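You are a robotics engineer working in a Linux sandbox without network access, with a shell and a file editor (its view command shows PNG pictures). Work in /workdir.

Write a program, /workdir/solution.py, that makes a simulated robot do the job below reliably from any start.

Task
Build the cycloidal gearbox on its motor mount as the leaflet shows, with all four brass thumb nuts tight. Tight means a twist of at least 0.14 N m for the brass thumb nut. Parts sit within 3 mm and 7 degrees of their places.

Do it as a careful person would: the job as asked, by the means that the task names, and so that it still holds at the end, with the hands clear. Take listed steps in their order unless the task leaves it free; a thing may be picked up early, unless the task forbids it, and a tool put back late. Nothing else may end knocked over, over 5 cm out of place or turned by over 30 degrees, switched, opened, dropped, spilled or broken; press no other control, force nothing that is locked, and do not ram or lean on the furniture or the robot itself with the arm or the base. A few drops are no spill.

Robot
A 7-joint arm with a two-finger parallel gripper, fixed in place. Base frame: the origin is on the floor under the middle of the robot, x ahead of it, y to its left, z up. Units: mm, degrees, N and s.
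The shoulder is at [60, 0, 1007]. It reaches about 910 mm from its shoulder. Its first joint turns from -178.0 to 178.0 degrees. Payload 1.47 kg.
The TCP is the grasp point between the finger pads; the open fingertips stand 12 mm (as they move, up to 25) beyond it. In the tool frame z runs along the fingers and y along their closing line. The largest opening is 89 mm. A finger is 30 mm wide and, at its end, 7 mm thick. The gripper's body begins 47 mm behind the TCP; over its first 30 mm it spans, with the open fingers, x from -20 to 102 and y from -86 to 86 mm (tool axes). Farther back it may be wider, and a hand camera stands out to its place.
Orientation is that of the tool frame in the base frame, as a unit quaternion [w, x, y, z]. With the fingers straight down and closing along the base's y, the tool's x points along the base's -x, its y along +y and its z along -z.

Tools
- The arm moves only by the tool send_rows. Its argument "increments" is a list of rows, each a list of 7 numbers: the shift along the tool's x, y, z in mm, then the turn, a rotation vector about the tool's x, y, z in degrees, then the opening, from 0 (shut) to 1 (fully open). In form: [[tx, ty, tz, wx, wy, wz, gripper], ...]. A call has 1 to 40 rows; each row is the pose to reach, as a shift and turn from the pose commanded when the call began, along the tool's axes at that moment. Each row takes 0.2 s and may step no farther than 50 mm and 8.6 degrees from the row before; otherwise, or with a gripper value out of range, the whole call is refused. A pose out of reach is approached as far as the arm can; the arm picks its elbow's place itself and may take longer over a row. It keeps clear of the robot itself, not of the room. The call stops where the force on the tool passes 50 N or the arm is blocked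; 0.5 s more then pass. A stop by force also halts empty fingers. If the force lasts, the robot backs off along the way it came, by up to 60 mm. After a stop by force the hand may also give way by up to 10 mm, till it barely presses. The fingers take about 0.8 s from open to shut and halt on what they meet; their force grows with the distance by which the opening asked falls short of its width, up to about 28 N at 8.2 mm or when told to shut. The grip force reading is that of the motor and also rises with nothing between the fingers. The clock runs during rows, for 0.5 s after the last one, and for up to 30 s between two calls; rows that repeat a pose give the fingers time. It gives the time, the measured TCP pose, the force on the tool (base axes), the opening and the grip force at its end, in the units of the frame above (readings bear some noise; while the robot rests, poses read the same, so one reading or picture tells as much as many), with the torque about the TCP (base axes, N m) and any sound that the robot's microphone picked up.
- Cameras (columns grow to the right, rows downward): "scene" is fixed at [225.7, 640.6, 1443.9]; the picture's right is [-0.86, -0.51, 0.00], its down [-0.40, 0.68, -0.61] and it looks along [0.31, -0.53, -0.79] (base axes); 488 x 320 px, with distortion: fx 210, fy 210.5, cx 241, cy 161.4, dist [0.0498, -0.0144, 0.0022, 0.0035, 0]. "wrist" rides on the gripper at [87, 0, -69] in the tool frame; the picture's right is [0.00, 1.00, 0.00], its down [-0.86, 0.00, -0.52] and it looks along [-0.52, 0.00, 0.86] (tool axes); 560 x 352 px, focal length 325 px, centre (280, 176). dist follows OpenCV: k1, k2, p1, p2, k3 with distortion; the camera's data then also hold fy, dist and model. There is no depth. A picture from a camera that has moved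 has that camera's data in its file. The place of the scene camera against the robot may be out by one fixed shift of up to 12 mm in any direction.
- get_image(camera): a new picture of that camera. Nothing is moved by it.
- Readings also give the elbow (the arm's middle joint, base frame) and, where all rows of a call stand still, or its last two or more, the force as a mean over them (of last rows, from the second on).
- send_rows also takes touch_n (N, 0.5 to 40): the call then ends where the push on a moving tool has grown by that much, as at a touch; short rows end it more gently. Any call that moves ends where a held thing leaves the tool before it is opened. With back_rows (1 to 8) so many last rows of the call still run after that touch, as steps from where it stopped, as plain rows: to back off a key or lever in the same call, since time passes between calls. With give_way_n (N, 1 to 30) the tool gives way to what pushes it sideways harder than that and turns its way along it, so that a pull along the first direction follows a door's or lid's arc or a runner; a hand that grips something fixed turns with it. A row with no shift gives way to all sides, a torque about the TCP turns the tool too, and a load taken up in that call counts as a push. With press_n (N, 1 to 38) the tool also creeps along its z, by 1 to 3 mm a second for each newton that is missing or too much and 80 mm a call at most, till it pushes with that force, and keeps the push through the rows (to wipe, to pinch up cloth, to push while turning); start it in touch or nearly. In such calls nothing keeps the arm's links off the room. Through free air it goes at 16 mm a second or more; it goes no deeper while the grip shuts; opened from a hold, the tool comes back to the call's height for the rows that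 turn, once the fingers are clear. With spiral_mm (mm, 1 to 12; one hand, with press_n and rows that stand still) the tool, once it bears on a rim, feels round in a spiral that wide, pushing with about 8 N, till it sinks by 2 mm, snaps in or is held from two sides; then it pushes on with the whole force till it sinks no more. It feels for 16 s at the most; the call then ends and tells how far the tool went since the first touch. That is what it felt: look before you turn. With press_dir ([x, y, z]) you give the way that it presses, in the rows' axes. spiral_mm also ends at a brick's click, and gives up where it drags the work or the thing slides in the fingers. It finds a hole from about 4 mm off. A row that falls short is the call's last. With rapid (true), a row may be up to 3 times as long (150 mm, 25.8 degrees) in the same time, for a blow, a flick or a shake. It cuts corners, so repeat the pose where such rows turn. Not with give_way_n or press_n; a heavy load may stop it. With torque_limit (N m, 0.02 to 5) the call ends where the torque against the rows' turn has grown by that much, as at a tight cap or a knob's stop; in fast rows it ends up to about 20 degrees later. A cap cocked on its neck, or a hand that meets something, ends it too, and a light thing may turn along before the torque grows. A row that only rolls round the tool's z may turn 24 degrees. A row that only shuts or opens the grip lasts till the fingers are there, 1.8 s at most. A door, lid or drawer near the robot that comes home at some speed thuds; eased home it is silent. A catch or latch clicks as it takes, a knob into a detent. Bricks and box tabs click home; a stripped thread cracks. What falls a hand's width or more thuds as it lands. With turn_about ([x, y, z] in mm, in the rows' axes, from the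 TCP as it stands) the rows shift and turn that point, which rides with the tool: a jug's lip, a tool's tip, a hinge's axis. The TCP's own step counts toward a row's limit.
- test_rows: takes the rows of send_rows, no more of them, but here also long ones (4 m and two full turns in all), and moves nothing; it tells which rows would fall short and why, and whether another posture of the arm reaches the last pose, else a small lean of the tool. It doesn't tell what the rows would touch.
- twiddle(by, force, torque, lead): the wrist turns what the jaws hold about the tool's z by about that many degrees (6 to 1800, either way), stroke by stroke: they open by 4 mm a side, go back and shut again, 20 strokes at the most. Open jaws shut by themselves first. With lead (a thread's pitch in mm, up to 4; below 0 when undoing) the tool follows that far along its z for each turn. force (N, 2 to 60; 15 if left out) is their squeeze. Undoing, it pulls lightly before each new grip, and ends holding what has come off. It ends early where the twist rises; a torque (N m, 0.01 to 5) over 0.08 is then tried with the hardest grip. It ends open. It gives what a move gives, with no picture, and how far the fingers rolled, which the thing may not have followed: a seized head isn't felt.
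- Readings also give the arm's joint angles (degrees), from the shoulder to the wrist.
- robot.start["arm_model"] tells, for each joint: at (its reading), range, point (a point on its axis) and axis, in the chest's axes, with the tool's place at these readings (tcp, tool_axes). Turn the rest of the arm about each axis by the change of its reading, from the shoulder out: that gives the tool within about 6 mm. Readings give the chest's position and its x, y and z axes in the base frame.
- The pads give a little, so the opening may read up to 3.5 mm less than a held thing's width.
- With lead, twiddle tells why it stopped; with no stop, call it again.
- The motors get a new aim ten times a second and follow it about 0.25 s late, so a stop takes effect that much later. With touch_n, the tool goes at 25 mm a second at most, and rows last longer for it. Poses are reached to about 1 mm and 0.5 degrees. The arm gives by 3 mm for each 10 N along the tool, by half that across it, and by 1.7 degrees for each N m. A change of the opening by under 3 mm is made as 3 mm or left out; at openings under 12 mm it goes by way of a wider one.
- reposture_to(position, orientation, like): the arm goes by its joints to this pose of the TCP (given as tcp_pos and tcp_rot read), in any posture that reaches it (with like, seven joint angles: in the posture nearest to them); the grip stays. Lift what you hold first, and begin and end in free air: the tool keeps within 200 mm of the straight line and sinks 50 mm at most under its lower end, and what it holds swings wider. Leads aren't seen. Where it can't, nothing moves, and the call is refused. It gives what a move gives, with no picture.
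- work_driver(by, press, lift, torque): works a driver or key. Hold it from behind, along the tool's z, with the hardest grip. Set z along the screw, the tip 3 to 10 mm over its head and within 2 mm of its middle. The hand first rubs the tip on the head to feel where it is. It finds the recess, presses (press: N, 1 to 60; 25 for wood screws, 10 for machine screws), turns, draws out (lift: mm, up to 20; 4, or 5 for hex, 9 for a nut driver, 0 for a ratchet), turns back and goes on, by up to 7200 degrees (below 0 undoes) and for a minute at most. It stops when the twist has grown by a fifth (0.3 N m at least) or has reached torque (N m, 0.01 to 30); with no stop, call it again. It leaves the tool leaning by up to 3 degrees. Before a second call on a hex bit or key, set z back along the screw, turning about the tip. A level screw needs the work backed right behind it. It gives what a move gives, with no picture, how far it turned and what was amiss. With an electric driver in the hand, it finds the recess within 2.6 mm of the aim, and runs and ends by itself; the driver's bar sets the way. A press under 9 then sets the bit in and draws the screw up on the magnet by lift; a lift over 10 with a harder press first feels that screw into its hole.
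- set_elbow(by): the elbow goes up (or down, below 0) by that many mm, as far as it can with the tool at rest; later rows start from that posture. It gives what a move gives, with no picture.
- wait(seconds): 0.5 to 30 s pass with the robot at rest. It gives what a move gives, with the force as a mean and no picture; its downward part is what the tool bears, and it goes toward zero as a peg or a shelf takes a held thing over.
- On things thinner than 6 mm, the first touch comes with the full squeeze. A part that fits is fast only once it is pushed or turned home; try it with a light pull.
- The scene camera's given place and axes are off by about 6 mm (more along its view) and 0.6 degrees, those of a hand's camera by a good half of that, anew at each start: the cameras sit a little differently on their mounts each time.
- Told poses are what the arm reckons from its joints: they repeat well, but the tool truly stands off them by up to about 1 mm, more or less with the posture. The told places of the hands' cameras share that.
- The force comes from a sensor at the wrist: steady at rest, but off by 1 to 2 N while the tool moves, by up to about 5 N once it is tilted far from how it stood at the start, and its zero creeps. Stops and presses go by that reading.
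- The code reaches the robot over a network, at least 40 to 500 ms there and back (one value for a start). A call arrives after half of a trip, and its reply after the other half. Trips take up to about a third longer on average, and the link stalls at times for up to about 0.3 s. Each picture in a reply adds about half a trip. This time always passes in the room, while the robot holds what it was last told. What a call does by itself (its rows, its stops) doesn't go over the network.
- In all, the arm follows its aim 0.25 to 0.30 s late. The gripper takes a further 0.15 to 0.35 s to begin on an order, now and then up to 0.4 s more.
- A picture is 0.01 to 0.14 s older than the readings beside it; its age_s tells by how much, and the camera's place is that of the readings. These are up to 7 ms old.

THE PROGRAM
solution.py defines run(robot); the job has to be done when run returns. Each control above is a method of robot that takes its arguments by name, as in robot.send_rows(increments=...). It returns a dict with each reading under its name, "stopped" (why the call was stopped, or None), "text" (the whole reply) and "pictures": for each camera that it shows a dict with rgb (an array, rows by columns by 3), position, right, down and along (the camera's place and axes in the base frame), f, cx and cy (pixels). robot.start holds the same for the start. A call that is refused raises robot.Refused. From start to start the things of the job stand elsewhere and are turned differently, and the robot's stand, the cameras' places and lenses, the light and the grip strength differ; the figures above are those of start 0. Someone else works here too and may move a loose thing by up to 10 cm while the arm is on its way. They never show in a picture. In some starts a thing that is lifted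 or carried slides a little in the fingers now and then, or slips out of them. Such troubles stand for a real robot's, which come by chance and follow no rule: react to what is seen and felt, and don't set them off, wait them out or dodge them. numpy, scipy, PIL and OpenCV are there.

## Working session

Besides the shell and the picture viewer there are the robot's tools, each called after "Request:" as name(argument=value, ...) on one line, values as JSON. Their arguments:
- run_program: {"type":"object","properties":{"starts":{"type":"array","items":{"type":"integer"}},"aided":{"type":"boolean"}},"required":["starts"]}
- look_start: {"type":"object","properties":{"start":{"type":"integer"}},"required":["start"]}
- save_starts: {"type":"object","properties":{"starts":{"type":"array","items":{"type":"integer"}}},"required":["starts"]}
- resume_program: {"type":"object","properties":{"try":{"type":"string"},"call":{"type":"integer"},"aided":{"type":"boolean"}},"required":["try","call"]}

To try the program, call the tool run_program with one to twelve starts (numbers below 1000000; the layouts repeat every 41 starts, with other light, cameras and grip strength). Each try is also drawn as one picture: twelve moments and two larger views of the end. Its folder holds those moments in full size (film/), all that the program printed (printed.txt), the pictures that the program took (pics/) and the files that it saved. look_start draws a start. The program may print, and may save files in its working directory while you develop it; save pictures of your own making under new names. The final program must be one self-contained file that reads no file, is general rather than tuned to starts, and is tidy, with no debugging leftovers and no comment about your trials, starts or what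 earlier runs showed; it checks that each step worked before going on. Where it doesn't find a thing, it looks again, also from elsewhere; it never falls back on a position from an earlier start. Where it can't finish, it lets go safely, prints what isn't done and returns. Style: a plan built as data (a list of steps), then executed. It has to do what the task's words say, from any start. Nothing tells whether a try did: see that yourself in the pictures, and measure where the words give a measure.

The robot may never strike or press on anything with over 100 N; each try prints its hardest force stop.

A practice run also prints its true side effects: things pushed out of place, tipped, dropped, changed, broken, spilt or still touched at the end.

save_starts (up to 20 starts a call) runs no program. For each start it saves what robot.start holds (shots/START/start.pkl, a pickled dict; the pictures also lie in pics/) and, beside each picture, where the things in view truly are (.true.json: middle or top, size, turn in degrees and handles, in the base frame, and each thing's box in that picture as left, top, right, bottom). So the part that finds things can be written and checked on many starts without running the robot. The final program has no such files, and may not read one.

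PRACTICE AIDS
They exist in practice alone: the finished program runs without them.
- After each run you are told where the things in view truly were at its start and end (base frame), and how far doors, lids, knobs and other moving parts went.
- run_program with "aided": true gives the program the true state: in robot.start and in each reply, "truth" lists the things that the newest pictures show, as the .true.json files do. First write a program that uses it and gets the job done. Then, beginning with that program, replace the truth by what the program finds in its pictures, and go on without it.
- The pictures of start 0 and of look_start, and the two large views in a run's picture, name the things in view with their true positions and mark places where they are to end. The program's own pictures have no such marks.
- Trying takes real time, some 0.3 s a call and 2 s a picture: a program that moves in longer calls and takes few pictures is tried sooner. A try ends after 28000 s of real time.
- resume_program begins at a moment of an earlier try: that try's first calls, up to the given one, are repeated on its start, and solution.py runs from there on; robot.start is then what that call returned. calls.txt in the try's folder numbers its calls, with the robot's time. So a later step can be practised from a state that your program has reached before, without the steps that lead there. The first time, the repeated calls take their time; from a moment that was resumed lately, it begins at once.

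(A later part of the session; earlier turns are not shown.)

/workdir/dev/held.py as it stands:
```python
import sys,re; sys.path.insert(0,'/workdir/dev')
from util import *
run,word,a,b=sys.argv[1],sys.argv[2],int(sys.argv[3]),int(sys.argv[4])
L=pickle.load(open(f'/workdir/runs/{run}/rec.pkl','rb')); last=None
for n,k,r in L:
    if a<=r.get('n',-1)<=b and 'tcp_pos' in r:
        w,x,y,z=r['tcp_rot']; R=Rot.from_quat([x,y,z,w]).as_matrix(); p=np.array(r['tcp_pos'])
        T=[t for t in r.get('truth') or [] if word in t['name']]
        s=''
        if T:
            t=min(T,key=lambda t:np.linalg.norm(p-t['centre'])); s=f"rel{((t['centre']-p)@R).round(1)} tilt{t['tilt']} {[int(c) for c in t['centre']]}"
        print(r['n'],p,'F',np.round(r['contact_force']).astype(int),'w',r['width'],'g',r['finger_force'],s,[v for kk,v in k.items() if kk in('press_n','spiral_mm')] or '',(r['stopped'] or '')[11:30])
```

```bash
cd /workdir && for s in 6 14 15 17 19; do grep -B2 "PRINT.*\(hold nothing\|met some\)" runs/021_start$s/log.txt | cut -c1-135 | grep -v "^--"; done; python3 dev/held.py 021_start19 flange 336 350 | cut -c1-120 | head -8
```

```text
   #86 send t195.9 [655.1, 183.4, 825.2] F[-0.4, -0.3, 0.4] Mz0.01 w70.8 j3=6.9 j7=-18.1  
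   #87 send t199.4 [654.8, 182.6, 767.4] F[-0.3, 0.0, 1.1] Mz0.0 w70.8 j3=6.5 j7=-18.2 {'touch_n': 4} row 4: TOUCH
@87 PRINT fit orange disc: the hand met something over the orange disc
   #145 send t314.6 [767.1, 120.2, 828.2] F[-0.8, -0.2, 0.0] Mz0.02 w24.0 j3=-2.1 j7=-0.9  
   #146 send t316.4 [757.3, 118.0, 948.3] F[-0.6, -0.3, 0.4] Mz0.02 w0.0 j3=-1.8 j7=-0.9  row 5: the held thing left the tool
@146 PRINT fit bronze bush 2: the fingers hold nothing
   #102 send t255.0 [552.7, 31.1, 767.4] F[-0.4, 0.2, -0.7] Mz0.01 w37.6 j3=1.1 j7=3.8 {'touch_n': 4} 
   #103 send t256.8 [552.7, 31.1, 767.7] F[-0.3, 0.3, -0.7] Mz0.01 w0.0 j3=1.1 j7=3.8  
@103 PRINT fit bronze bush 1: the fingers hold nothing
   #41 send t95.6 [367.0, 154.3, 768.2] F[0.4, -0.5, 0.3] Mz0.01 w29.6 j3=0.8 j7=44.2 {'touch_n': 4} 
   #42 send t97.0 [367.0, 154.2, 768.2] F[0.2, -0.3, 0.2] Mz0.01 w0.0 j3=0.8 j7=43.2  
@42 PRINT fit red cam: the fingers hold nothing
   #64 send t159.6 [349.5, 310.2, 949.6] F[0.1, -0.3, -0.5] Mz0.01 w23.1 j3=3.4 j7=-3.3  
   #65 send t161.4 [467.9, 356.5, 950.0] F[0.2, -0.7, -0.2] Mz0.01 w0.0 j3=-3.6 j7=-6.3  row 4: the held thing left the tool
@65 PRINT fit bronze bush 1: the fingers hold nothing
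   #353 send t739.0 [573.6, -274.0, 803.0] F[-0.7, 0.0, -0.6] Mz0.01 w38.1 j3=-8.5 j7=-15.1 {'touch_n': 4} 
   #354 send t740.6 [573.6, -274.1, 803.2] F[-0.8, 0.0, -0.7] Mz0.01 w0.0 j3=-8.5 j7=-15.1  
@354 PRINT fit output flange: the fingers hold nothing
336 [ 465.3 -123.3  847.8] F [ 1 -1  2] w 8.0 g 27.5 rel[181.5  28.5  83.3] tilt0 [573, -273, 766]  
337 [ 465.  -123.2  847.8] F [0 0 0] w 8.0 g 27.7 rel[182.2  28.4  82.5] tilt0 [573, -273, 766]  
338 [ 464.9 -123.2  847.7] F [-1  0 -1] w 14.1 g 0.0 rel[182.2  28.2  82.6] tilt0 [573, -273, 766]  
339 [ 465.3 -123.5  908. ] F [-1  0 -1] w 14.1 g 0.1 rel[181.6  29.1 142.4] tilt0 [573, -273, 766]  
340 [ 464.9 -123.6  910.5] F [-1  0 -1] w 0.0 g 22.8 rel[182.5  28.2 144.2] tilt0 [573, -273, 766]  
341 [ 465.3 -122.5  865.6] F [-1  0 -1] w 0.0 g 22.6 rel[182.9  29.3  99.3] tilt0 [573, -273, 766]  
342 [ 465.3 -122.3  860.1] F [-1  0  0] w 0.0 g 22.4 rel[183.   29.4  93.8] tilt0 [573, -273, 766]  row 5: the force on
343 [ 465.8 -122.6  910.4] F [ 0  0 -1] w 0.0 g 22.8 rel[182.6  29.5 144.1] tilt0 [573, -273, 766]  
```

```bash
cd /workdir && cat build.sh && wc -l src/*.py && cat src/00*.py src/10_shapes.py
```

```text
#!/bin/bash
# build.sh [test file]: dev build of solution.py
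cd /workdir; cat src/*.py $1 dev/rec.py > solution.py; cp solution.py dev/sol.py; python3 -c "import sys; sys.path.insert(0,'dev'); import sol"
  179 src/10_shapes.py
  242 src/20_vision.py
  144 src/30_arm.py
  155 src/40_bench.py
  109 src/45_grasps.py
  436 src/50_job.py
 1265 total
"""Builds the cycloidal gearbox on its motor mount. Units: mm, degrees, N."""
import re
from dataclasses import dataclass, field
from functools import lru_cache

import cv2
import numpy as np
from scipy.ndimage import binary_fill_holes, gaussian_filter1d, maximum_filter
from scipy.optimize import least_squares
from scipy.spatial.transform import Rotation


class Trouble(Exception):
    """A step did not work; the message says what was seen or felt."""


# ---------------------------------------------------------------- geometry
# The pose of an upright thing is [x, y, z of its foot, yaw]. An outline is an
# array of rows [point, normal]; the normal points away from the face it bounds.

UP = np.array([0.0, 0.0, 1.0])


def polar(radius, angle, z=0.0):
    return np.array([radius * np.cos(np.radians(angle)), radius * np.sin(np.radians(angle)), z])


def heading(vector):
    return float(np.degrees(np.arctan2(vector[1], vector[0])))


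def wrap(angle, period=360.0):
    return (angle + period / 2) % period - period / 2


def apart(a, b):
    """Distance as seen from above."""
    return float(np.hypot(a[0] - b[0], a[1] - b[1]))


def spin(angle):
    c, s, _ = polar(1, angle)
    return np.array([[c, -s, 0], [s, c, 0], [0, 0, 1]])


def placed(rows, pose):
    """Points, or an outline, taken from a thing's own frame to the base frame."""
    rows, turn = np.asarray(rows, float), spin(pose[3]).T
    points = rows[..., :3] @ turn + pose[:3]
    return points if rows.shape[-1] == 3 else np.hstack([points, rows[:, 3:] @ turn])


def rim(radius, centre, count=40, start=0.0, end=360.0):
    angles = start + (np.arange(count) + 0.5) * (end - start) / count
    return np.array([[*(polar(radius, a) + centre), *polar(1, a)] for a in angles])


def column(foot, radius, height):
    return np.vstack([rim(radius, foot + z * UP)[:, :3] for z in (0, height)])


def hollow(outline):
    return outline * [1, 1, 1, -1, -1, -1]


def holes(number, circle, radius, z, first=0.0):
    return np.vstack([hollow(rim(radius, polar(circle, first + 360 * k / number, z), 14))
                      for k in range(number)])


def side(distance, half, z, angle=0.0, count=16):
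    rows = [[distance, y, z, 1, 0, 0] for y in np.linspace(-half, half, count)]
    return placed(rows, [0, 0, 0, angle])


def dee(radius, flat, x, z):
    """A circle round (x, 0) with a flat toward +x."""
    cut = np.degrees(np.arccos(flat / radius))
    return np.vstack([rim(radius, [x, 0, z], 24, cut + 8, 352 - cut),
                      side(x + flat, 0.75 * polar(radius, cut)[1], z, count=12)])


def lobes(valley, z):
    a = np.linspace(0, 2 * np.pi, 98, endpoint=False)
    radius = 27.85 - 1.8 * np.cos(7 * a) - 0.19 * np.cos(14 * a)
    points = np.stack([radius * np.cos(a), radius * np.sin(a), np.full_like(a, z)], 1)
    normals = np.cross(np.roll(points, -1, 0) - np.roll(points, 1, 0), UP)
    normals /= np.linalg.norm(normals, axis=1, keepdims=True)
    return placed(np.hstack([points, normals]), [0, 0, 0, valley])


# ---------------------------------------------------------------- the kit

BENCH_Z = 740.0          # height of the bench top
PLATE = 60.0             # heights on the mount, from its foot
WASHER = PLATE + 1.8
SHAFT_TOP = PLATE + 25.5
POST_TOP = PLATE + 28.2
STUD_TOP = PLATE + 46.3
THROW = 1.8              # eccentricity of the cams
DRIVE_CIRCLE = 19.0
PIN_CIRCLE = 32.0
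STUD_CIRCLE = 40.0 * 2 ** 0.5


@dataclass(eq=False)
class Kind:
    name: str
    outline: np.ndarray   # edges of its upper faces, the main face first
    shade: tuple          # mix of R, G, B and greenness in which those faces stand out bright
    hues: tuple           # range of the main face's hue, None for grey
    period: float         # turn after which it looks the same, 0 if round
    half: tuple           # half length, half width and corner radius from above
    height: float
    width: float = 0.0    # between the fingers
    probe: float = 1.0    # opening at which the fingertips bear on it alone, once it is fitted
    tips: float = 2.5     # height of the fingertips over its foot, when gripped
    ledge: float = 0.0    # height of its wide part, where it is gripped above that
    upright: object = None   # for a part on its side: the kind that it is

    @property
    def face(self):
        return self.outline[np.abs(self.outline[:, 2] - self.outline[0, 2]) < 2.5]


def cam_outline(offset):
    return np.vstack([rim(7.6, 9 * UP), hollow(dee(4.6, 3.4, offset, 9))])


def ring_outline(outer, inner, z):
    return np.vstack([rim(outer, z * UP), hollow(rim(inner, z * UP, 28))])


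def disc_outline(valley):
    return np.vstack([lobes(valley, 9), holes(7, DRIVE_CIRCLE, 4.3, 9), hollow(rim(12.3, 9 * UP))])


def square(half, z):
    return np.vstack([side(50, half, z, 90 * k) for k in range(4)])


RED_CAM = Kind("red cam", cam_outline(-THROW), (1, -0.3, 0), (-20, 20), 360, (8, 8, 8), 9, 16, 11)
BLUE_CAM = Kind("blue cam", cam_outline(THROW), (0, -0.3, 1), (200, 250), 360, (8, 8, 8), 9, 16, 11)
BUSH = Kind("bronze bush", ring_outline(11.5, 8.8, 9), (1, 0, -0.3), (25, 75), 0,
            (12, 12, 12), 9, 24, 19.5)
NUT = Kind("thumb nut", ring_outline(9.3, 3.7, 14), (1, 0, -0.3), (33, 80), 0,
           (10, 10, 10), 14, 20, 10, 3.5)
ORANGE_DISC = Kind("orange disc", disc_outline(0), (1, 0, -0.3), (8, 34), 360 / 7,
                   (30, 30, 30), 9, 56.6, 36)
TEAL_DISC = Kind("teal disc", disc_outline(180), (-0.8, 0.3, 1), (160, 195), 360 / 7,
                 (30, 30, 30), 9, 56.6, 36)
FLANGE = Kind("output flange", np.vstack([rim(25, 23.5 * UP, 60), rim(11.6, 52 * UP)]),
              (0, -0.3, 0, -250), None, 360 / 7, (25, 25, 25), 52, 24, 14, 38, 23.5)
COVER = Kind("cover", np.vstack([square(40, 9), holes(8, PIN_CIRCLE, 4.6, 9),
                                 holes(4, STUD_CIRCLE, 3.4, 9, 45), ring_outline(20.4, 12.6, 23.7)]),
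             (0.6, -0.3, 0.7), None, 90, (50, 50, 6), 24, 42, 31, 12.5, 10)
PIN = Kind("ring pin", rim(3.0, 46 * UP, 20), (-0.3, 0, 1), None, 0, (4, 4, 4), 46, 8, 1, 33)
RACK = Kind("pin rack", np.vstack([side(62, 25, 20, a, 12) for a in (0, 180)]
                                  + [side(32, 54, 20, a, 24) for a in (90, 270)]),
            (1.3, -0.5, -0.2), (15, 65), 180, (62, 32, 4), 20)
MOUNT = Kind("motor mount", np.vstack([square(27, PLATE), holes(8, PIN_CIRCLE, 4.3, PLATE),
                                       hollow(rim(23, WASHER * UP, 48))]),
             (0.6, -0.3, 0.7), None, 90, (50, 50, 6), STUD_TOP)
RACK_HOLES = np.array([[x, y, 5.0] for y in (-16, 16) for x in (-45, -15, 15, 45)])
LEAFLET_HALF, LEAFLET_DEPTH, LEAFLET_HEIGHT = 210.0, 193.0, 265.0


def on_its_side(kind):
    along, across = kind.height / 2, kind.width / 2
    outline = np.vstack([side(along, across / 2, across, a, 6) for a in (0, 180)]
                        + [side(across, along - 1.5, across, a, int(along) + 4) for a in (90, 270)])
    return Kind(kind.name, outline, (0, 0, 0, -250), kind.hues, 180, (along, across, 0),
                kind.width, kind.width, tips=1.5, upright=kind)


FALLEN = {kind: on_its_side(kind) for kind in (RED_CAM, BLUE_CAM, BUSH, NUT, PIN)}
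DISCS = ORANGE_DISC, TEAL_DISC

cat: 'src/00*.py': No such file or directory
```

```bash
cd /workdir && cat src/20_vision.py
```

```text
# ---------------------------------------------------------------- seeing

CAMERA_AT = np.array([87.0, 0.0, -69.0])                       # in the tool frame
CAMERA_AXES = np.array([[0, 1, 0], [-0.8562, 0, -0.5167], [-0.5167, 0, 0.8562]]).T
MAT_COLOUR = np.array([0.76, 1.0, 0.84])
# What may be amiss with the hand camera: shift, turn, focal length (%), distortion (%).
LENS_SPREAD = np.array([3.0, 3.0, 3.0, 0.5, 0.5, 0.5, 1.5, 2.0])


def tip_reach(width):
    """How far the fingertips stand beyond the TCP at an opening."""
    return float(np.sqrt(55 ** 2 - (width / 2 - 9) ** 2) - 29.9)


def greenness(rgb):
    return np.log((rgb[..., 1] + 4) / (0.7 * rgb[..., 0] + 0.3 * rgb[..., 2] + 4))


class View:
    """A picture with its camera. Pixels that show the fingers are left out."""

    def __init__(self, picture, lens=np.zeros(8), width=None):
        self.rgb = np.asarray(picture["rgb"], np.float32)
        axes = np.array([picture["right"], picture["down"], picture["along"]], float).T
        self.told = np.array(picture["position"], float), Rotation.from_matrix(axes).as_matrix(), picture["f"]
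        self.middle = np.array([picture["cx"], picture["cy"]]) - 0.5
        self.correct(lens)
        self.clear = np.zeros(self.rgb.shape[:2], np.float32)
        self.clear[2:-2, 2:-2] = 1
        if width is not None:
            tool = self.told[1] @ CAMERA_AXES.T
            for way in (-1, 1):
                finger = [[x, way * (width / 2 + y), tip_reach(width) - back]
                          for x in (-15, 15) for y, back in ((1, 0), (8, 0), (1, 60), (22, 60))]
                self.hide((np.array(finger) - CAMERA_AT) @ tool.T + self.told[0])

    def correct(self, lens):
        place, axes, focal = self.told
        self.place = place + axes @ lens[:3]
        self.axes = axes @ Rotation.from_rotvec(lens[3:6], degrees=True).as_matrix()
        self.focal, self.bulge = focal * (1 + lens[6] / 100), lens[7] / 100

    def hide(self, points):
        """Leaves out what lies behind the hull of these points."""
        cv2.fillConvexPoly(self.clear, cv2.convexHull(self.project(points).round().astype(np.int32)), 0)

    def project(self, points):
        local = (points - self.place) @ self.axes
        flat = np.clip(local[..., :2] / np.maximum(local[..., 2:], 1.0), -2, 2)
        return flat * self.focal * (1 + self.bulge * (flat ** 2).sum(-1, keepdims=True)) + self.middle

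    def sample(self, image, points, smooth=cv2.INTER_LINEAR):
        pixels = self.project(points if points.ndim == 3 else points[None]).astype(np.float32)
        values = cv2.remap(image, pixels[..., 0], pixels[..., 1], smooth)
        return values if points.ndim == 3 else values[0]

    def shows(self, points):
        return self.sample(self.clear, points) > 0.99

    def shaded(self, shade):
        return np.dstack([self.rgb, greenness(self.rgb)])[..., :len(shade)] @ np.float32(shade)

    def colour(self, points):
        """Hue and saturation at these points, with the green mat as the white balance."""
        pixels = self.rgb[::4, ::4].reshape(-1, 3)
        mat = pixels[(greenness(pixels) > 0.12) & (pixels[:, 1] > 35)]
        gain = MAT_COLOUR / np.median(mat, 0) if len(mat) > 200 else np.ones(3) / 128
        rgb = np.median(self.sample(self.rgb, points), 0) * gain
        hue, saturation, _ = cv2.cvtColor(np.float32([[rgb]]), cv2.COLOR_RGB2HSV)[0, 0]
        return float(hue), float(saturation)


def level_grid(centre, span, step, z):
    ticks = np.arange(-round(span / step), round(span / step) + 1) * step
    x, y = np.meshgrid(ticks + centre[0], ticks + centre[1])
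    return np.stack([x, y, np.full_like(x, z)], -1)


def match(view, kind, near, span, step, yaws=None):
    """Slides a kind's outline over the picture; gives (score, pose), the best first."""
    face = kind.face
    size = np.hypot(face[:, 0], face[:, 1]).max()
    if yaws is None:
        yaws = np.arange(0, kind.period, step * (30 if size < 10 else 100 / size)) if kind.period else [0]
    grid = level_grid(near, span + size + 2 * step, step, near[2] + face[0, 2])
    image = cv2.GaussianBlur(view.sample(view.shaded(kind.shade), grid), (0, 0), 0.8)
    slope_y, slope_x = np.gradient(image)
    seen = cv2.erode(view.shows(grid).astype(np.float32), np.ones((5, 5)))
    weight = seen / (np.hypot(slope_x, slope_y) + 4.0)
    reach = int(size / step) + 2
    best, best_yaw = np.full(image.shape, -1.0), np.zeros(image.shape)
    for yaw in yaws:
        rows = placed(face, [0, 0, 0, yaw])
        across, down = (np.round(rows[:, :2] / step).astype(int) + reach).T
        score = 0
        for slope, normal in ((slope_x, rows[:, 3]), (slope_y, rows[:, 4])):
            kernel = np.zeros((2 * reach + 1,) * 2, np.float32)
            np.add.at(kernel, (down, across), -normal / len(rows))
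            score = score + cv2.filter2D(slope * weight, -1, kernel, borderType=cv2.BORDER_CONSTANT)
        best_yaw[score > best] = yaw
        best = np.maximum(best, score)
    inside = np.abs(grid[..., :2] - near[:2]).max(-1) <= span
    peaks = np.argwhere((best == maximum_filter(best, reach)) & (best > 0.2) & inside)
    found = [(best[i, j], np.array([*grid[i, j, :2], near[2], best_yaw[i, j]])) for i, j in peaks]
    return sorted(found, key=lambda hit: -hit[0])


def has_colour(view, kind, pose):
    rows = placed(kind.face, pose)
    points = rows[:, :3] - (1.2 if kind.half[0] < 15 else 2.0) * rows[:, 3:]
    points = points[view.shows(points)]
    if len(points) < len(rows) / 3:
        return False
    hue, saturation = view.colour(points)
    if kind.hues is None:
        return saturation < 0.3 and not (90 < hue < 170 and saturation > 0.15)
    return (hue - kind.hues[0]) % 360 <= kind.hues[1] - kind.hues[0] and saturation > 0.15


def find_edges(view, image, rows, window):
    """For each outline point: the pixel where the face ends, the edge's normal, and if it is there."""
    step = min(0.1, window / 10) if window < 2.5 else window / 25
    offsets = np.arange(-window - 3 * step, window + 3.5 * step, step)
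    lines = rows[:, None, :3] + rows[:, None, 3:] * offsets[None, :, None]
    fall = -gaussian_filter1d(view.sample(image, lines, cv2.INTER_CUBIC), 0.2 / step, 1, order=1) / step
    at = fall.argmax(1)
    points = rows[:, :3] + rows[:, 3:] * offsets[at][:, None]
    pixel_size = np.linalg.norm(points - view.place, axis=1) / view.focal
    there = (at > 2) & (at < len(offsets) - 3) & (fall.max(1) * pixel_size > 4) & view.shows(points)
    pixels = view.project(points)
    along = view.project(points + 0.1 * np.cross(UP, rows[:, 3:])) - pixels
    along /= np.linalg.norm(along, axis=1, keepdims=True) + 1e-9
    return pixels, along[:, ::-1] * [1, -1], there


def fit(views, shade, model, guess, spread, windows=(2.0, 1.0, 0.8)):
    """Adjusts the numbers of a model till its outline lies on the edges in the views.

    Gives the numbers and the share of the outline in view that lies on an edge."""
    guess, spread = np.array(guess, float), np.array(spread, float)
    images = [view.shaded(shade) for view in views]
    change = np.zeros(len(guess))
    for window in windows:
        rows = model(guess + change * spread)
        edges = [find_edges(view, image, rows, window) for view, image in zip(views, images)]

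        def misses(trial):
            points = model(guess + trial * spread)[:, :3]
            return np.concatenate([((view.project(points) - pixels) * normals).sum(1)[there]
                                   for view, (pixels, normals, there) in zip(views, edges)])

        def softened(trial):
            miss, scale = misses(trial), max(0.4, window / 2)
            return np.concatenate([np.sign(miss) * scale * np.sqrt(np.log1p((miss / scale) ** 2)), trial])

        change = least_squares(softened, change, max_nfev=15).x
    on_edge = (np.abs(misses(change)) < 1.0).sum()
    in_view = sum(view.shows(rows[:, :3]).sum() for view in views)
    return guess + change * spread, on_edge / max(in_view, len(rows) * len(views) / 2)


def refine(views, kind, pose, rise=0.01, windows=(2.0, 1.0, 0.8)):
    """Fits the pose of a thing; rise is how unsure its height is."""
    return fit(views, kind.shade, lambda trial: placed(kind.outline, trial), pose,
               [5, 5, rise, 20 if kind.period else 0.01], windows)


def spot(view, kind, near, span, step, least=0.4):
    """The things of a kind that a view shows round a place, as (score, pose), the best first."""
    return [(score, pose) for score, pose in match(view, kind, np.asarray(near, float), span, step)[:12]
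            if score > least and has_colour(view, kind, pose)]


def mat_bearing(picture):
    """In which direction the green mat lies from the shoulder."""
    view = View(picture)
    grid = level_grid(SHOULDER, 800, 8, BENCH_Z)
    rgb = cv2.GaussianBlur(view.sample(view.rgb, grid), (0, 0), 1.5)
    usable = view.shows(grid) & (np.linalg.norm(grid[..., :2] - SHOULDER[:2], axis=-1) < 800)
    green = greenness(rgb)
    mat = usable & (green > np.mean(np.percentile(green[usable], [20, 95])))
    count, labels, sizes, _ = cv2.connectedComponentsWithStats(mat.astype(np.uint8))
    if count < 2:
        return 0.0
    return heading(grid[labels == 1 + sizes[1:, cv2.CC_STAT_AREA].argmax()].mean(0) - SHOULDER)


def calibrate(views, mount):
    """Finds the hand camera's errors and the mount's pose from views all round the mount."""
    def model(numbers):
        for view in views:
            view.correct(numbers[:8])
        return placed(MOUNT.outline, numbers[8:])

    targets = []
    for view in views:
        hits = match(view, MOUNT, mount, 14, 0.8, mount[3] + np.arange(-4, 5, 2))
        if not hits:
            raise Trouble("the mount is missing in a close view")
        pose, _ = refine([view], MOUNT, hits[0][1], 8, (3.0, 1.5, 1.0))
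        targets.append(view.project(placed(MOUNT.outline, pose)[::8, :3]))
    guess, spread = np.r_[np.zeros(8), mount], np.r_[LENS_SPREAD, 20, 20, 0.15, 10]

    def misses(change):
        points = model(guess + change * spread)[::8, :3]
        return np.concatenate([(view.project(points) - target).ravel()
                               for view, target in zip(views, targets)] + [change])

    rough = guess + least_squares(misses, np.zeros(12), loss="soft_l1").x * spread
    numbers, share = fit(views, MOUNT.shade, model, rough, spread, (1.2, 1.0))
    if share < 0.6:
        raise Trouble("the close views of the mount do not agree")
    return numbers[:8], numbers[8:]


def shaft_flat(view, mount):
    """The yaw of the flat on the motor shaft: on that side its bright end is cut away."""
    mount, _ = refine([view], MOUNT, mount, windows=(1.0,))
    edge = [[2.7, y, SHAFT_TOP - 0.8] for y in (-1, 0, 1)]
    sides = sorted((view.sample(view.rgb, placed(edge, [*mount[:3], yaw])).mean(), yaw)
                   for yaw in mount[3] + np.arange(0, 360, 90))
    if sides[0][0] > 0.8 * sides[1][0]:
        raise Trouble("the flat of the motor shaft is not seen")
    return sides[0][1]


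def flange_yaw(view, pose):
    """The yaw of the standing flange, by the edges of the drive pins that show under its plate."""
    across = polar(1, heading(pose[:3] - view.place) + 90)
    foot = pose[:3] + across * (across @ (refine([view], FLANGE, pose)[0] - pose)[:3])
    view.hide(rim(FLANGE.half[0] + 0.5, foot + 17 * UP)[:, :3])
    image = np.log(view.rgb.mean(2) + 10)

    def contrast(yaw):
        points = foot + [polar(DRIVE_CIRCLE, yaw + k * FLANGE.period, z) for k in range(7) for z in range(1, 14)]
        shades = [view.sample(image, points + way * across, cv2.INTER_CUBIC) for way in (-3.5, -1.3, 1.3, 3.5)]
        edges = np.sqrt(np.abs((shades[0] - shades[1]) * (shades[3] - shades[2])))
        return np.average(edges, weights=view.shows(points) + 1e-6)

    return max(np.arange(0, FLANGE.period, 0.5), key=contrast)
```

```bash
cd /workdir && cat src/30_arm.py src/40_bench.py
```

```text
# ---------------------------------------------------------------- moving
# The tool's attitude is a yaw, the heading in which its camera looks, and a tilt,
# which swings the fingers toward that heading. Yaws are not wrapped: they follow joint 7.

SHOULDER = np.array([60.0, 0.0, 1007.0])
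FULL_OPENING = 88.8
WRIST_REACH = 646.0


def attitude(yaw, tilt=0.0):
    return Rotation.from_euler("ZY", [yaw, 180 - tilt], degrees=True).as_matrix()


def easy_yaw(point):
    """The yaw at which joint 7 stands in the middle of its range."""
    return heading(np.asarray(point)[:2] - SHOULDER[:2]) + 180


def stretch(point, yaw, tilt):
    """How far the wrist is from the shoulder."""
    along = attitude(yaw, tilt)[:, 2]
    flange = point - 246.8 * along - SHOULDER
    outward = flange - (flange @ along) * along
    return float(np.linalg.norm(flange - 76 * outward / np.linalg.norm(outward)))


def in_reach(point, yaw, tilt, spare=6.0):
    return 130 < stretch(point, yaw, tilt) < WRIST_REACH - spare and abs(yaw - easy_yaw(point)) < 168


class Hand:
    """The arm and its gripper, with their latest readings."""

    def __init__(self, robot):
        self.robot = robot
        self.lens = np.zeros(8)
        self.note(robot.start)
        self.opening = self.width

    def note(self, reply):
        w, x, y, z = reply["tcp_rot"]
        self.at = np.array(reply["tcp_pos"], float)
        self.axes = Rotation.from_quat([x, y, z, w]).as_matrix()
        self.width, self.joints = reply["width"], reply["joint angles"]
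        self.force = np.array(reply["contact_force"], float)
        by_joint = easy_yaw(self.at) - self.joints[6]
        self.yaw = by_joint + wrap(heading(self.axes[:, 1]) - 90 - by_joint)
        self.tilt = float(np.degrees(np.arcsin(-self.axes[2, 0])))
        return reply

    @property
    def holding(self):
        return self.opening == 0 and self.width > 3

    def send(self, rows, **options):
        grip = float(np.clip(self.opening / FULL_OPENING, 0, 1))
        held = self.holding
        reply = self.note(self.robot.send_rows(increments=[[*map(float, row), grip] for row in rows], **options))
        if held and not self.holding:
            raise Trouble("the fingers hold nothing")
        return reply

    def stand(self, rows, **options):
        return self.send([np.zeros(6)] * rows, **options)

    def row(self, point, axes):
        turn = Rotation.from_matrix(self.axes.T @ axes).as_rotvec(degrees=True)
        return np.r_[self.axes.T @ (point - self.at), turn]

    def move(self, point, yaw=None, tilt=None, rest=0, **options):
        """Goes straight to a pose, easing in and out, and rests there for some rows."""
        goal = np.r_[point, self.yaw if yaw is None else yaw, self.tilt if tilt is None else tilt]
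        while True:
            start = np.r_[self.at, self.yaw, self.tilt]
            way = goal - start
            length = max(np.linalg.norm(way[:3]) / 45, np.linalg.norm(way[3:]) / 8, 1e-6)
            if length <= 20:
                break
            halfway = start + way / 2
            self.move(halfway[:3], *halfway[3:])
        ease = [step for step in (0.07, 0.4) if 3 * step < length]
        margin = max(ease, default=0)
        marks = np.linspace(margin, length - margin, int(np.ceil(length - 2 * margin)) + 1)[1:]
        marks = [*ease[1:], *marks, *[length - step for step in ([0] + ease)[-2::-1]]]
        poses = [start + way * mark / length for mark in marks]
        rows = [self.row(pose[:3], attitude(*pose[3:])) for pose in poses]
        reply = self.send(rows + rows[-1:] * rest, **options)
        if "touch_n" in options and reply["stopped"]:
            return False
        if reply["stopped"] or np.linalg.norm(self.at - goal[:3]) > 5 or abs(self.yaw - goal[3]) > 3:
            raise Trouble(f"the arm did not get to {goal.round()}: {reply['stopped'] or 'out of reach'}")
        return True

    def creep(self, way, touch, step=2.4):
        """Shifts the tool slowly; tells whether it went all the way without a touch."""
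        count = int(np.clip(np.linalg.norm(way) / step, 1, 40))
        rows = [self.row(self.at + way * (k + 1) / count, self.axes) for k in range(count)]
        return not self.send(rows, touch_n=touch)["stopped"]

    def press(self, force, rows, **options):
        """Presses down for a while, and then takes the strain out of the arm."""
        unloaded = self.force
        stopped = self.stand(rows, press_n=force, press_dir=[*map(float, -self.axes[2])], **options)["stopped"]
        for _ in range(0 if stopped else 5):
            load = self.force - unloaded
            if np.linalg.norm(load) < 2:
                break
            self.send([np.r_[load @ self.axes * max(0.3, 1.2 / np.linalg.norm(load)), 0, 0, 0]] * 2)
        return stopped or ""

    def twiddle(self, **arguments):
        stopped = self.note(self.robot.twiddle(**arguments))["stopped"]
        self.opening = self.width
        return stopped or ""

    def rise(self, z):
        if self.at[2] < z - 3:
            self.move([*self.at[:2], z])

    def square_up(self, point, yaw, tilt=0.0):
        """Goes to a pose in free air by the joints, ending with the elbow on top."""
        x, y, z, w = Rotation.from_matrix(attitude(yaw, tilt)).as_quat()
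        like = [easy_yaw(point) - 180, 10, 0, 100, 0, 70, easy_yaw(point) - yaw]
        self.note(self.robot.reposture_to(position=[*map(float, point)], like=[*map(float, like)],
                                          orientation=[*map(float, (w, x, y, z))]))

    def grip(self, opening):
        self.opening = opening
        self.stand(1)

    def look(self):
        return View(self.robot.get_image(camera="wrist")["pictures"]["wrist"], self.lens, self.width)

    def look_at(self, target, distance, yaw, tilt, pixel=(0, 0)):
        """Takes a picture that shows the target so many pixels off its middle."""
        self.move(viewpoint(target, distance, yaw, tilt, pixel), yaw, tilt, rest=3)
        return self.look()


def viewpoint(target, distance, yaw, tilt, pixel=(0, 0)):
    ray = CAMERA_AXES @ np.r_[pixel, 325.0]
    return np.asarray(target[:3]) - attitude(yaw, tilt) @ (CAMERA_AT + distance * ray / np.linalg.norm(ray))


# ---------------------------------------------------------------- the bench

LOOSE = {RACK: 1, COVER: 1, ORANGE_DISC: 1, TEAL_DISC: 1, FLANGE: 1, BUSH: 2, NUT: 4,
         RED_CAM: 1, BLUE_CAM: 1, PIN: 8}
MAP_STEP = 4.0
CLEAR_SIGHT = 0.68       # score of a sighting that leaves no doubt


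@dataclass(eq=False)
class Thing:
    kind: Kind
    pose: np.ndarray
    score: float = 1.0
    shunned: list = field(default_factory=list)   # tool yaws at which the hand did not get it

    @property
    def part(self):
        return self.kind.upright or self.kind


@lru_cache(maxsize=None)
def hand_points(opening):
    """Points on the hull of the fingers, the gripper and its camera, in the tool frame."""
    points = []
    for back in np.arange(0, 70, 6.0):
        thickness = min(42, 8 + max(0, back - 22))
        points += [[x, way * (opening / 2 + y), tip_reach(opening) - back]
                   for x in np.linspace(-1, 1, 5) * (15 if back < 45 else 20)
                   for y in (1, thickness / 2, thickness) for way in (-1, 1)]
    points += [[x, y, -47] for x in (-20, 0, 20) for y in np.linspace(-1, 1, 13) * (opening / 2 + 42)]
    points += [[x, y, -47] for x in np.linspace(32, 102, 8) for y in np.linspace(-35, 35, 7)]
    points += [[40 * np.cos(a), 55 * np.sin(a), z] for a in np.linspace(0, 2 * np.pi, 28) for z in (-77, -120, -240)]
    return np.array(points)


def distance_outside(points, pose, half):
    """How far points lie outside a rounded rectangle, as seen from above."""
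    over = np.abs((points - pose[:3]) @ spin(pose[3]))[..., :2] - (np.array(half[:2]) - half[2])
    return np.linalg.norm(np.maximum(over, 0), axis=-1) + np.minimum(over.max(-1), 0) - half[2]


class Bench:
    """What is known of the bench: the mat, the leaflet, the mount and the loose things."""

    def __init__(self, mount):
        self.mount = mount
        self.leaflet = None
        self.things, self.built = [], []
        self.racked = LOOSE[PIN]
        self.grid = level_grid(mount, 600, MAP_STEP, BENCH_Z)
        self.mat = np.zeros(self.grid.shape[:2], bool)
        self.seen = np.zeros(self.grid.shape[:2], bool)

    def all(self, kind):
        return [thing for thing in self.things if thing.part is kind]

    def left(self, kind):
        return LOOSE[kind] - sum(thing.kind is kind for thing in self.built)

    def lacks(self, kind):
        return sum(thing.score > CLEAR_SIGHT for thing in self.all(kind)) < self.left(kind)

    def take_in(self, view, kinds):
        """Adds what a view shows of the mat and of loose things."""
        green, shown = greenness(cv2.blur(view.sample(view.rgb, self.grid), (2, 2))), view.shows(self.grid)
        if (green[shown] > 0.12).any():
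            self.mat |= shown & (green > np.median(green[shown & (green > 0.12)]) - 0.1)
        self.seen |= shown
        middle = view.place + view.axes[:, 2] * (self.mount[2] - view.place[2]) / view.axes[2, 2]
        span = 0.85 * np.linalg.norm(middle - view.place)
        for kind in kinds:
            step = 1.0 if kind.half[1] < 15 else 1.5 if kind.half[0] < 40 else 2.0
            for score, pose in spot(view, kind, middle, span, step, 0.5):
                self.add(Thing(kind, pose, score))

    def add(self, new):
        """Keeps the clearest sightings that do not overlap, as many as the kit has."""
        if not self.on_mat(new) or distance_outside(new.pose[:3], self.mount, MOUNT.half) < new.kind.half[1]:
            return
        kept = []
        for thing in sorted(self.things + [new], key=lambda thing: -thing.score):
            free = all(self.gap(thing, other) > -3 for other in kept)
            if free and sum(other.part is thing.part for other in kept) < self.left(thing.part):
                kept.append(thing)
        self.things = kept

    def remove(self, thing):
        self.things = [other for other in self.things if other is not thing]

    @staticmethod
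    def gap(one, other):
        small, large = sorted((one, other), key=lambda thing: thing.kind.half[0])
        return distance_outside(small.pose[:3], large.pose, large.kind.half) - small.kind.half[1]

    def on_mat(self, thing):
        outside = distance_outside(self.grid, thing.pose, thing.kind.half)
        round_it = (outside > 3) & (outside < 20)
        return round_it.any() and self.mat[round_it].mean() > 0.35

    def find_leaflet(self):
        """Finds the leaflet's foot as a notch of its width in the mat."""
        evidence = np.where(self.mat, 1, np.where(self.seen, -1, 0)).astype(np.float32)
        offsets = level_grid((0, 0), LEAFLET_HALF + 50, MAP_STEP, 0)
        best = 0.55
        for yaw in np.arange(0, 360, 2.0):
            x, y, _ = np.moveaxis(offsets @ spin(yaw), -1, 0)
            out, behind = np.abs(x) - LEAFLET_HALF, (y > 0) & (y < 28)
            areas = [(1, (out < 0) & (y < 0) & (y > -16)), (-1, (out < 0) & behind),
                     (1, (out > 0) & (out < 24) & behind), (-1, (out < 0) & (out > -24) & behind)]
            kernel = sum(sign * area / area.sum() for sign, area in areas) / 4
            score = cv2.filter2D(evidence, -1, kernel.astype(np.float32), borderType=cv2.BORDER_CONSTANT)
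            if score.max() > best:
                best, self.leaflet = score.max(), np.r_[self.grid.reshape(-1, 3)[score.argmax()], yaw]

    def blocks(self, without=None):
        """Everything in the way, as (pose, half sizes, height)."""
        blocks = [(self.mount, (65, 50, 0), 6), (self.mount, MOUNT.half, PLATE), (self.mount, (4, 4, 4), SHAFT_TOP)]
        for angle in (45, 135, 225, 315):
            post = np.r_[placed(polar(STUD_CIRCLE, angle), self.mount), 0]
            blocks += [(post, (6, 6, 6), POST_TOP), (post, (3, 3, 3), STUD_TOP)]
        for thing in self.things + self.built:
            kind = thing.kind
            if thing is without:
                continue
            blocks.append((thing.pose, kind.half, kind.ledge or kind.height))
            if kind.ledge:
                blocks.append((thing.pose, (kind.width / 2,) * 3, kind.height))
            if kind is RACK and self.racked and not (without and without.kind is PIN):
                blocks.append((thing.pose, (50, 21, 4), 51))
        return blocks

    def clearance(self, points, without=None):
        least = min(np.maximum(distance_outside(points, pose, half), points[:, 2] - pose[2] - height).min()
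                    for pose, half, height in self.blocks(without))
        if self.leaflet is not None:
            x, y, z = ((points - self.leaflet[:3]) @ spin(self.leaflet[3])).T
            off_face = (z * LEAFLET_DEPTH - y * LEAFLET_HEIGHT) / np.hypot(LEAFLET_DEPTH, LEAFLET_HEIGHT)
            outside = np.maximum.reduce([off_face, np.abs(x) - LEAFLET_HALF, z - LEAFLET_HEIGHT])
            least = min(least, outside.min() - 8)
        return float(least)

    def room(self, point, yaw, tilt, opening, without=None):
        """How much air the hand has round it at a pose."""
        return self.clearance(hand_points(round(opening)) @ attitude(yaw, tilt).T + point, without)

    def free_spot(self, without=None):
        """A roomy place on the mat within easy reach."""
        air = cv2.distanceTransform(binary_fill_holes(self.mat).astype(np.uint8), cv2.DIST_L2, 5) * MAP_STEP
        for pose, half, height in self.blocks(without):
            air = np.minimum(air, distance_outside(self.grid, pose, half) - (35 if height > 55 else 0))
        reach = np.linalg.norm(self.grid[..., :2] - SHOULDER[:2], axis=-1)
        merit = np.minimum(air, 75) - np.maximum(np.abs(reach - 495) - 70, 0) - np.abs(reach - 495) / 50
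        return self.grid.reshape(-1, 3)[merit.argmax()]
```

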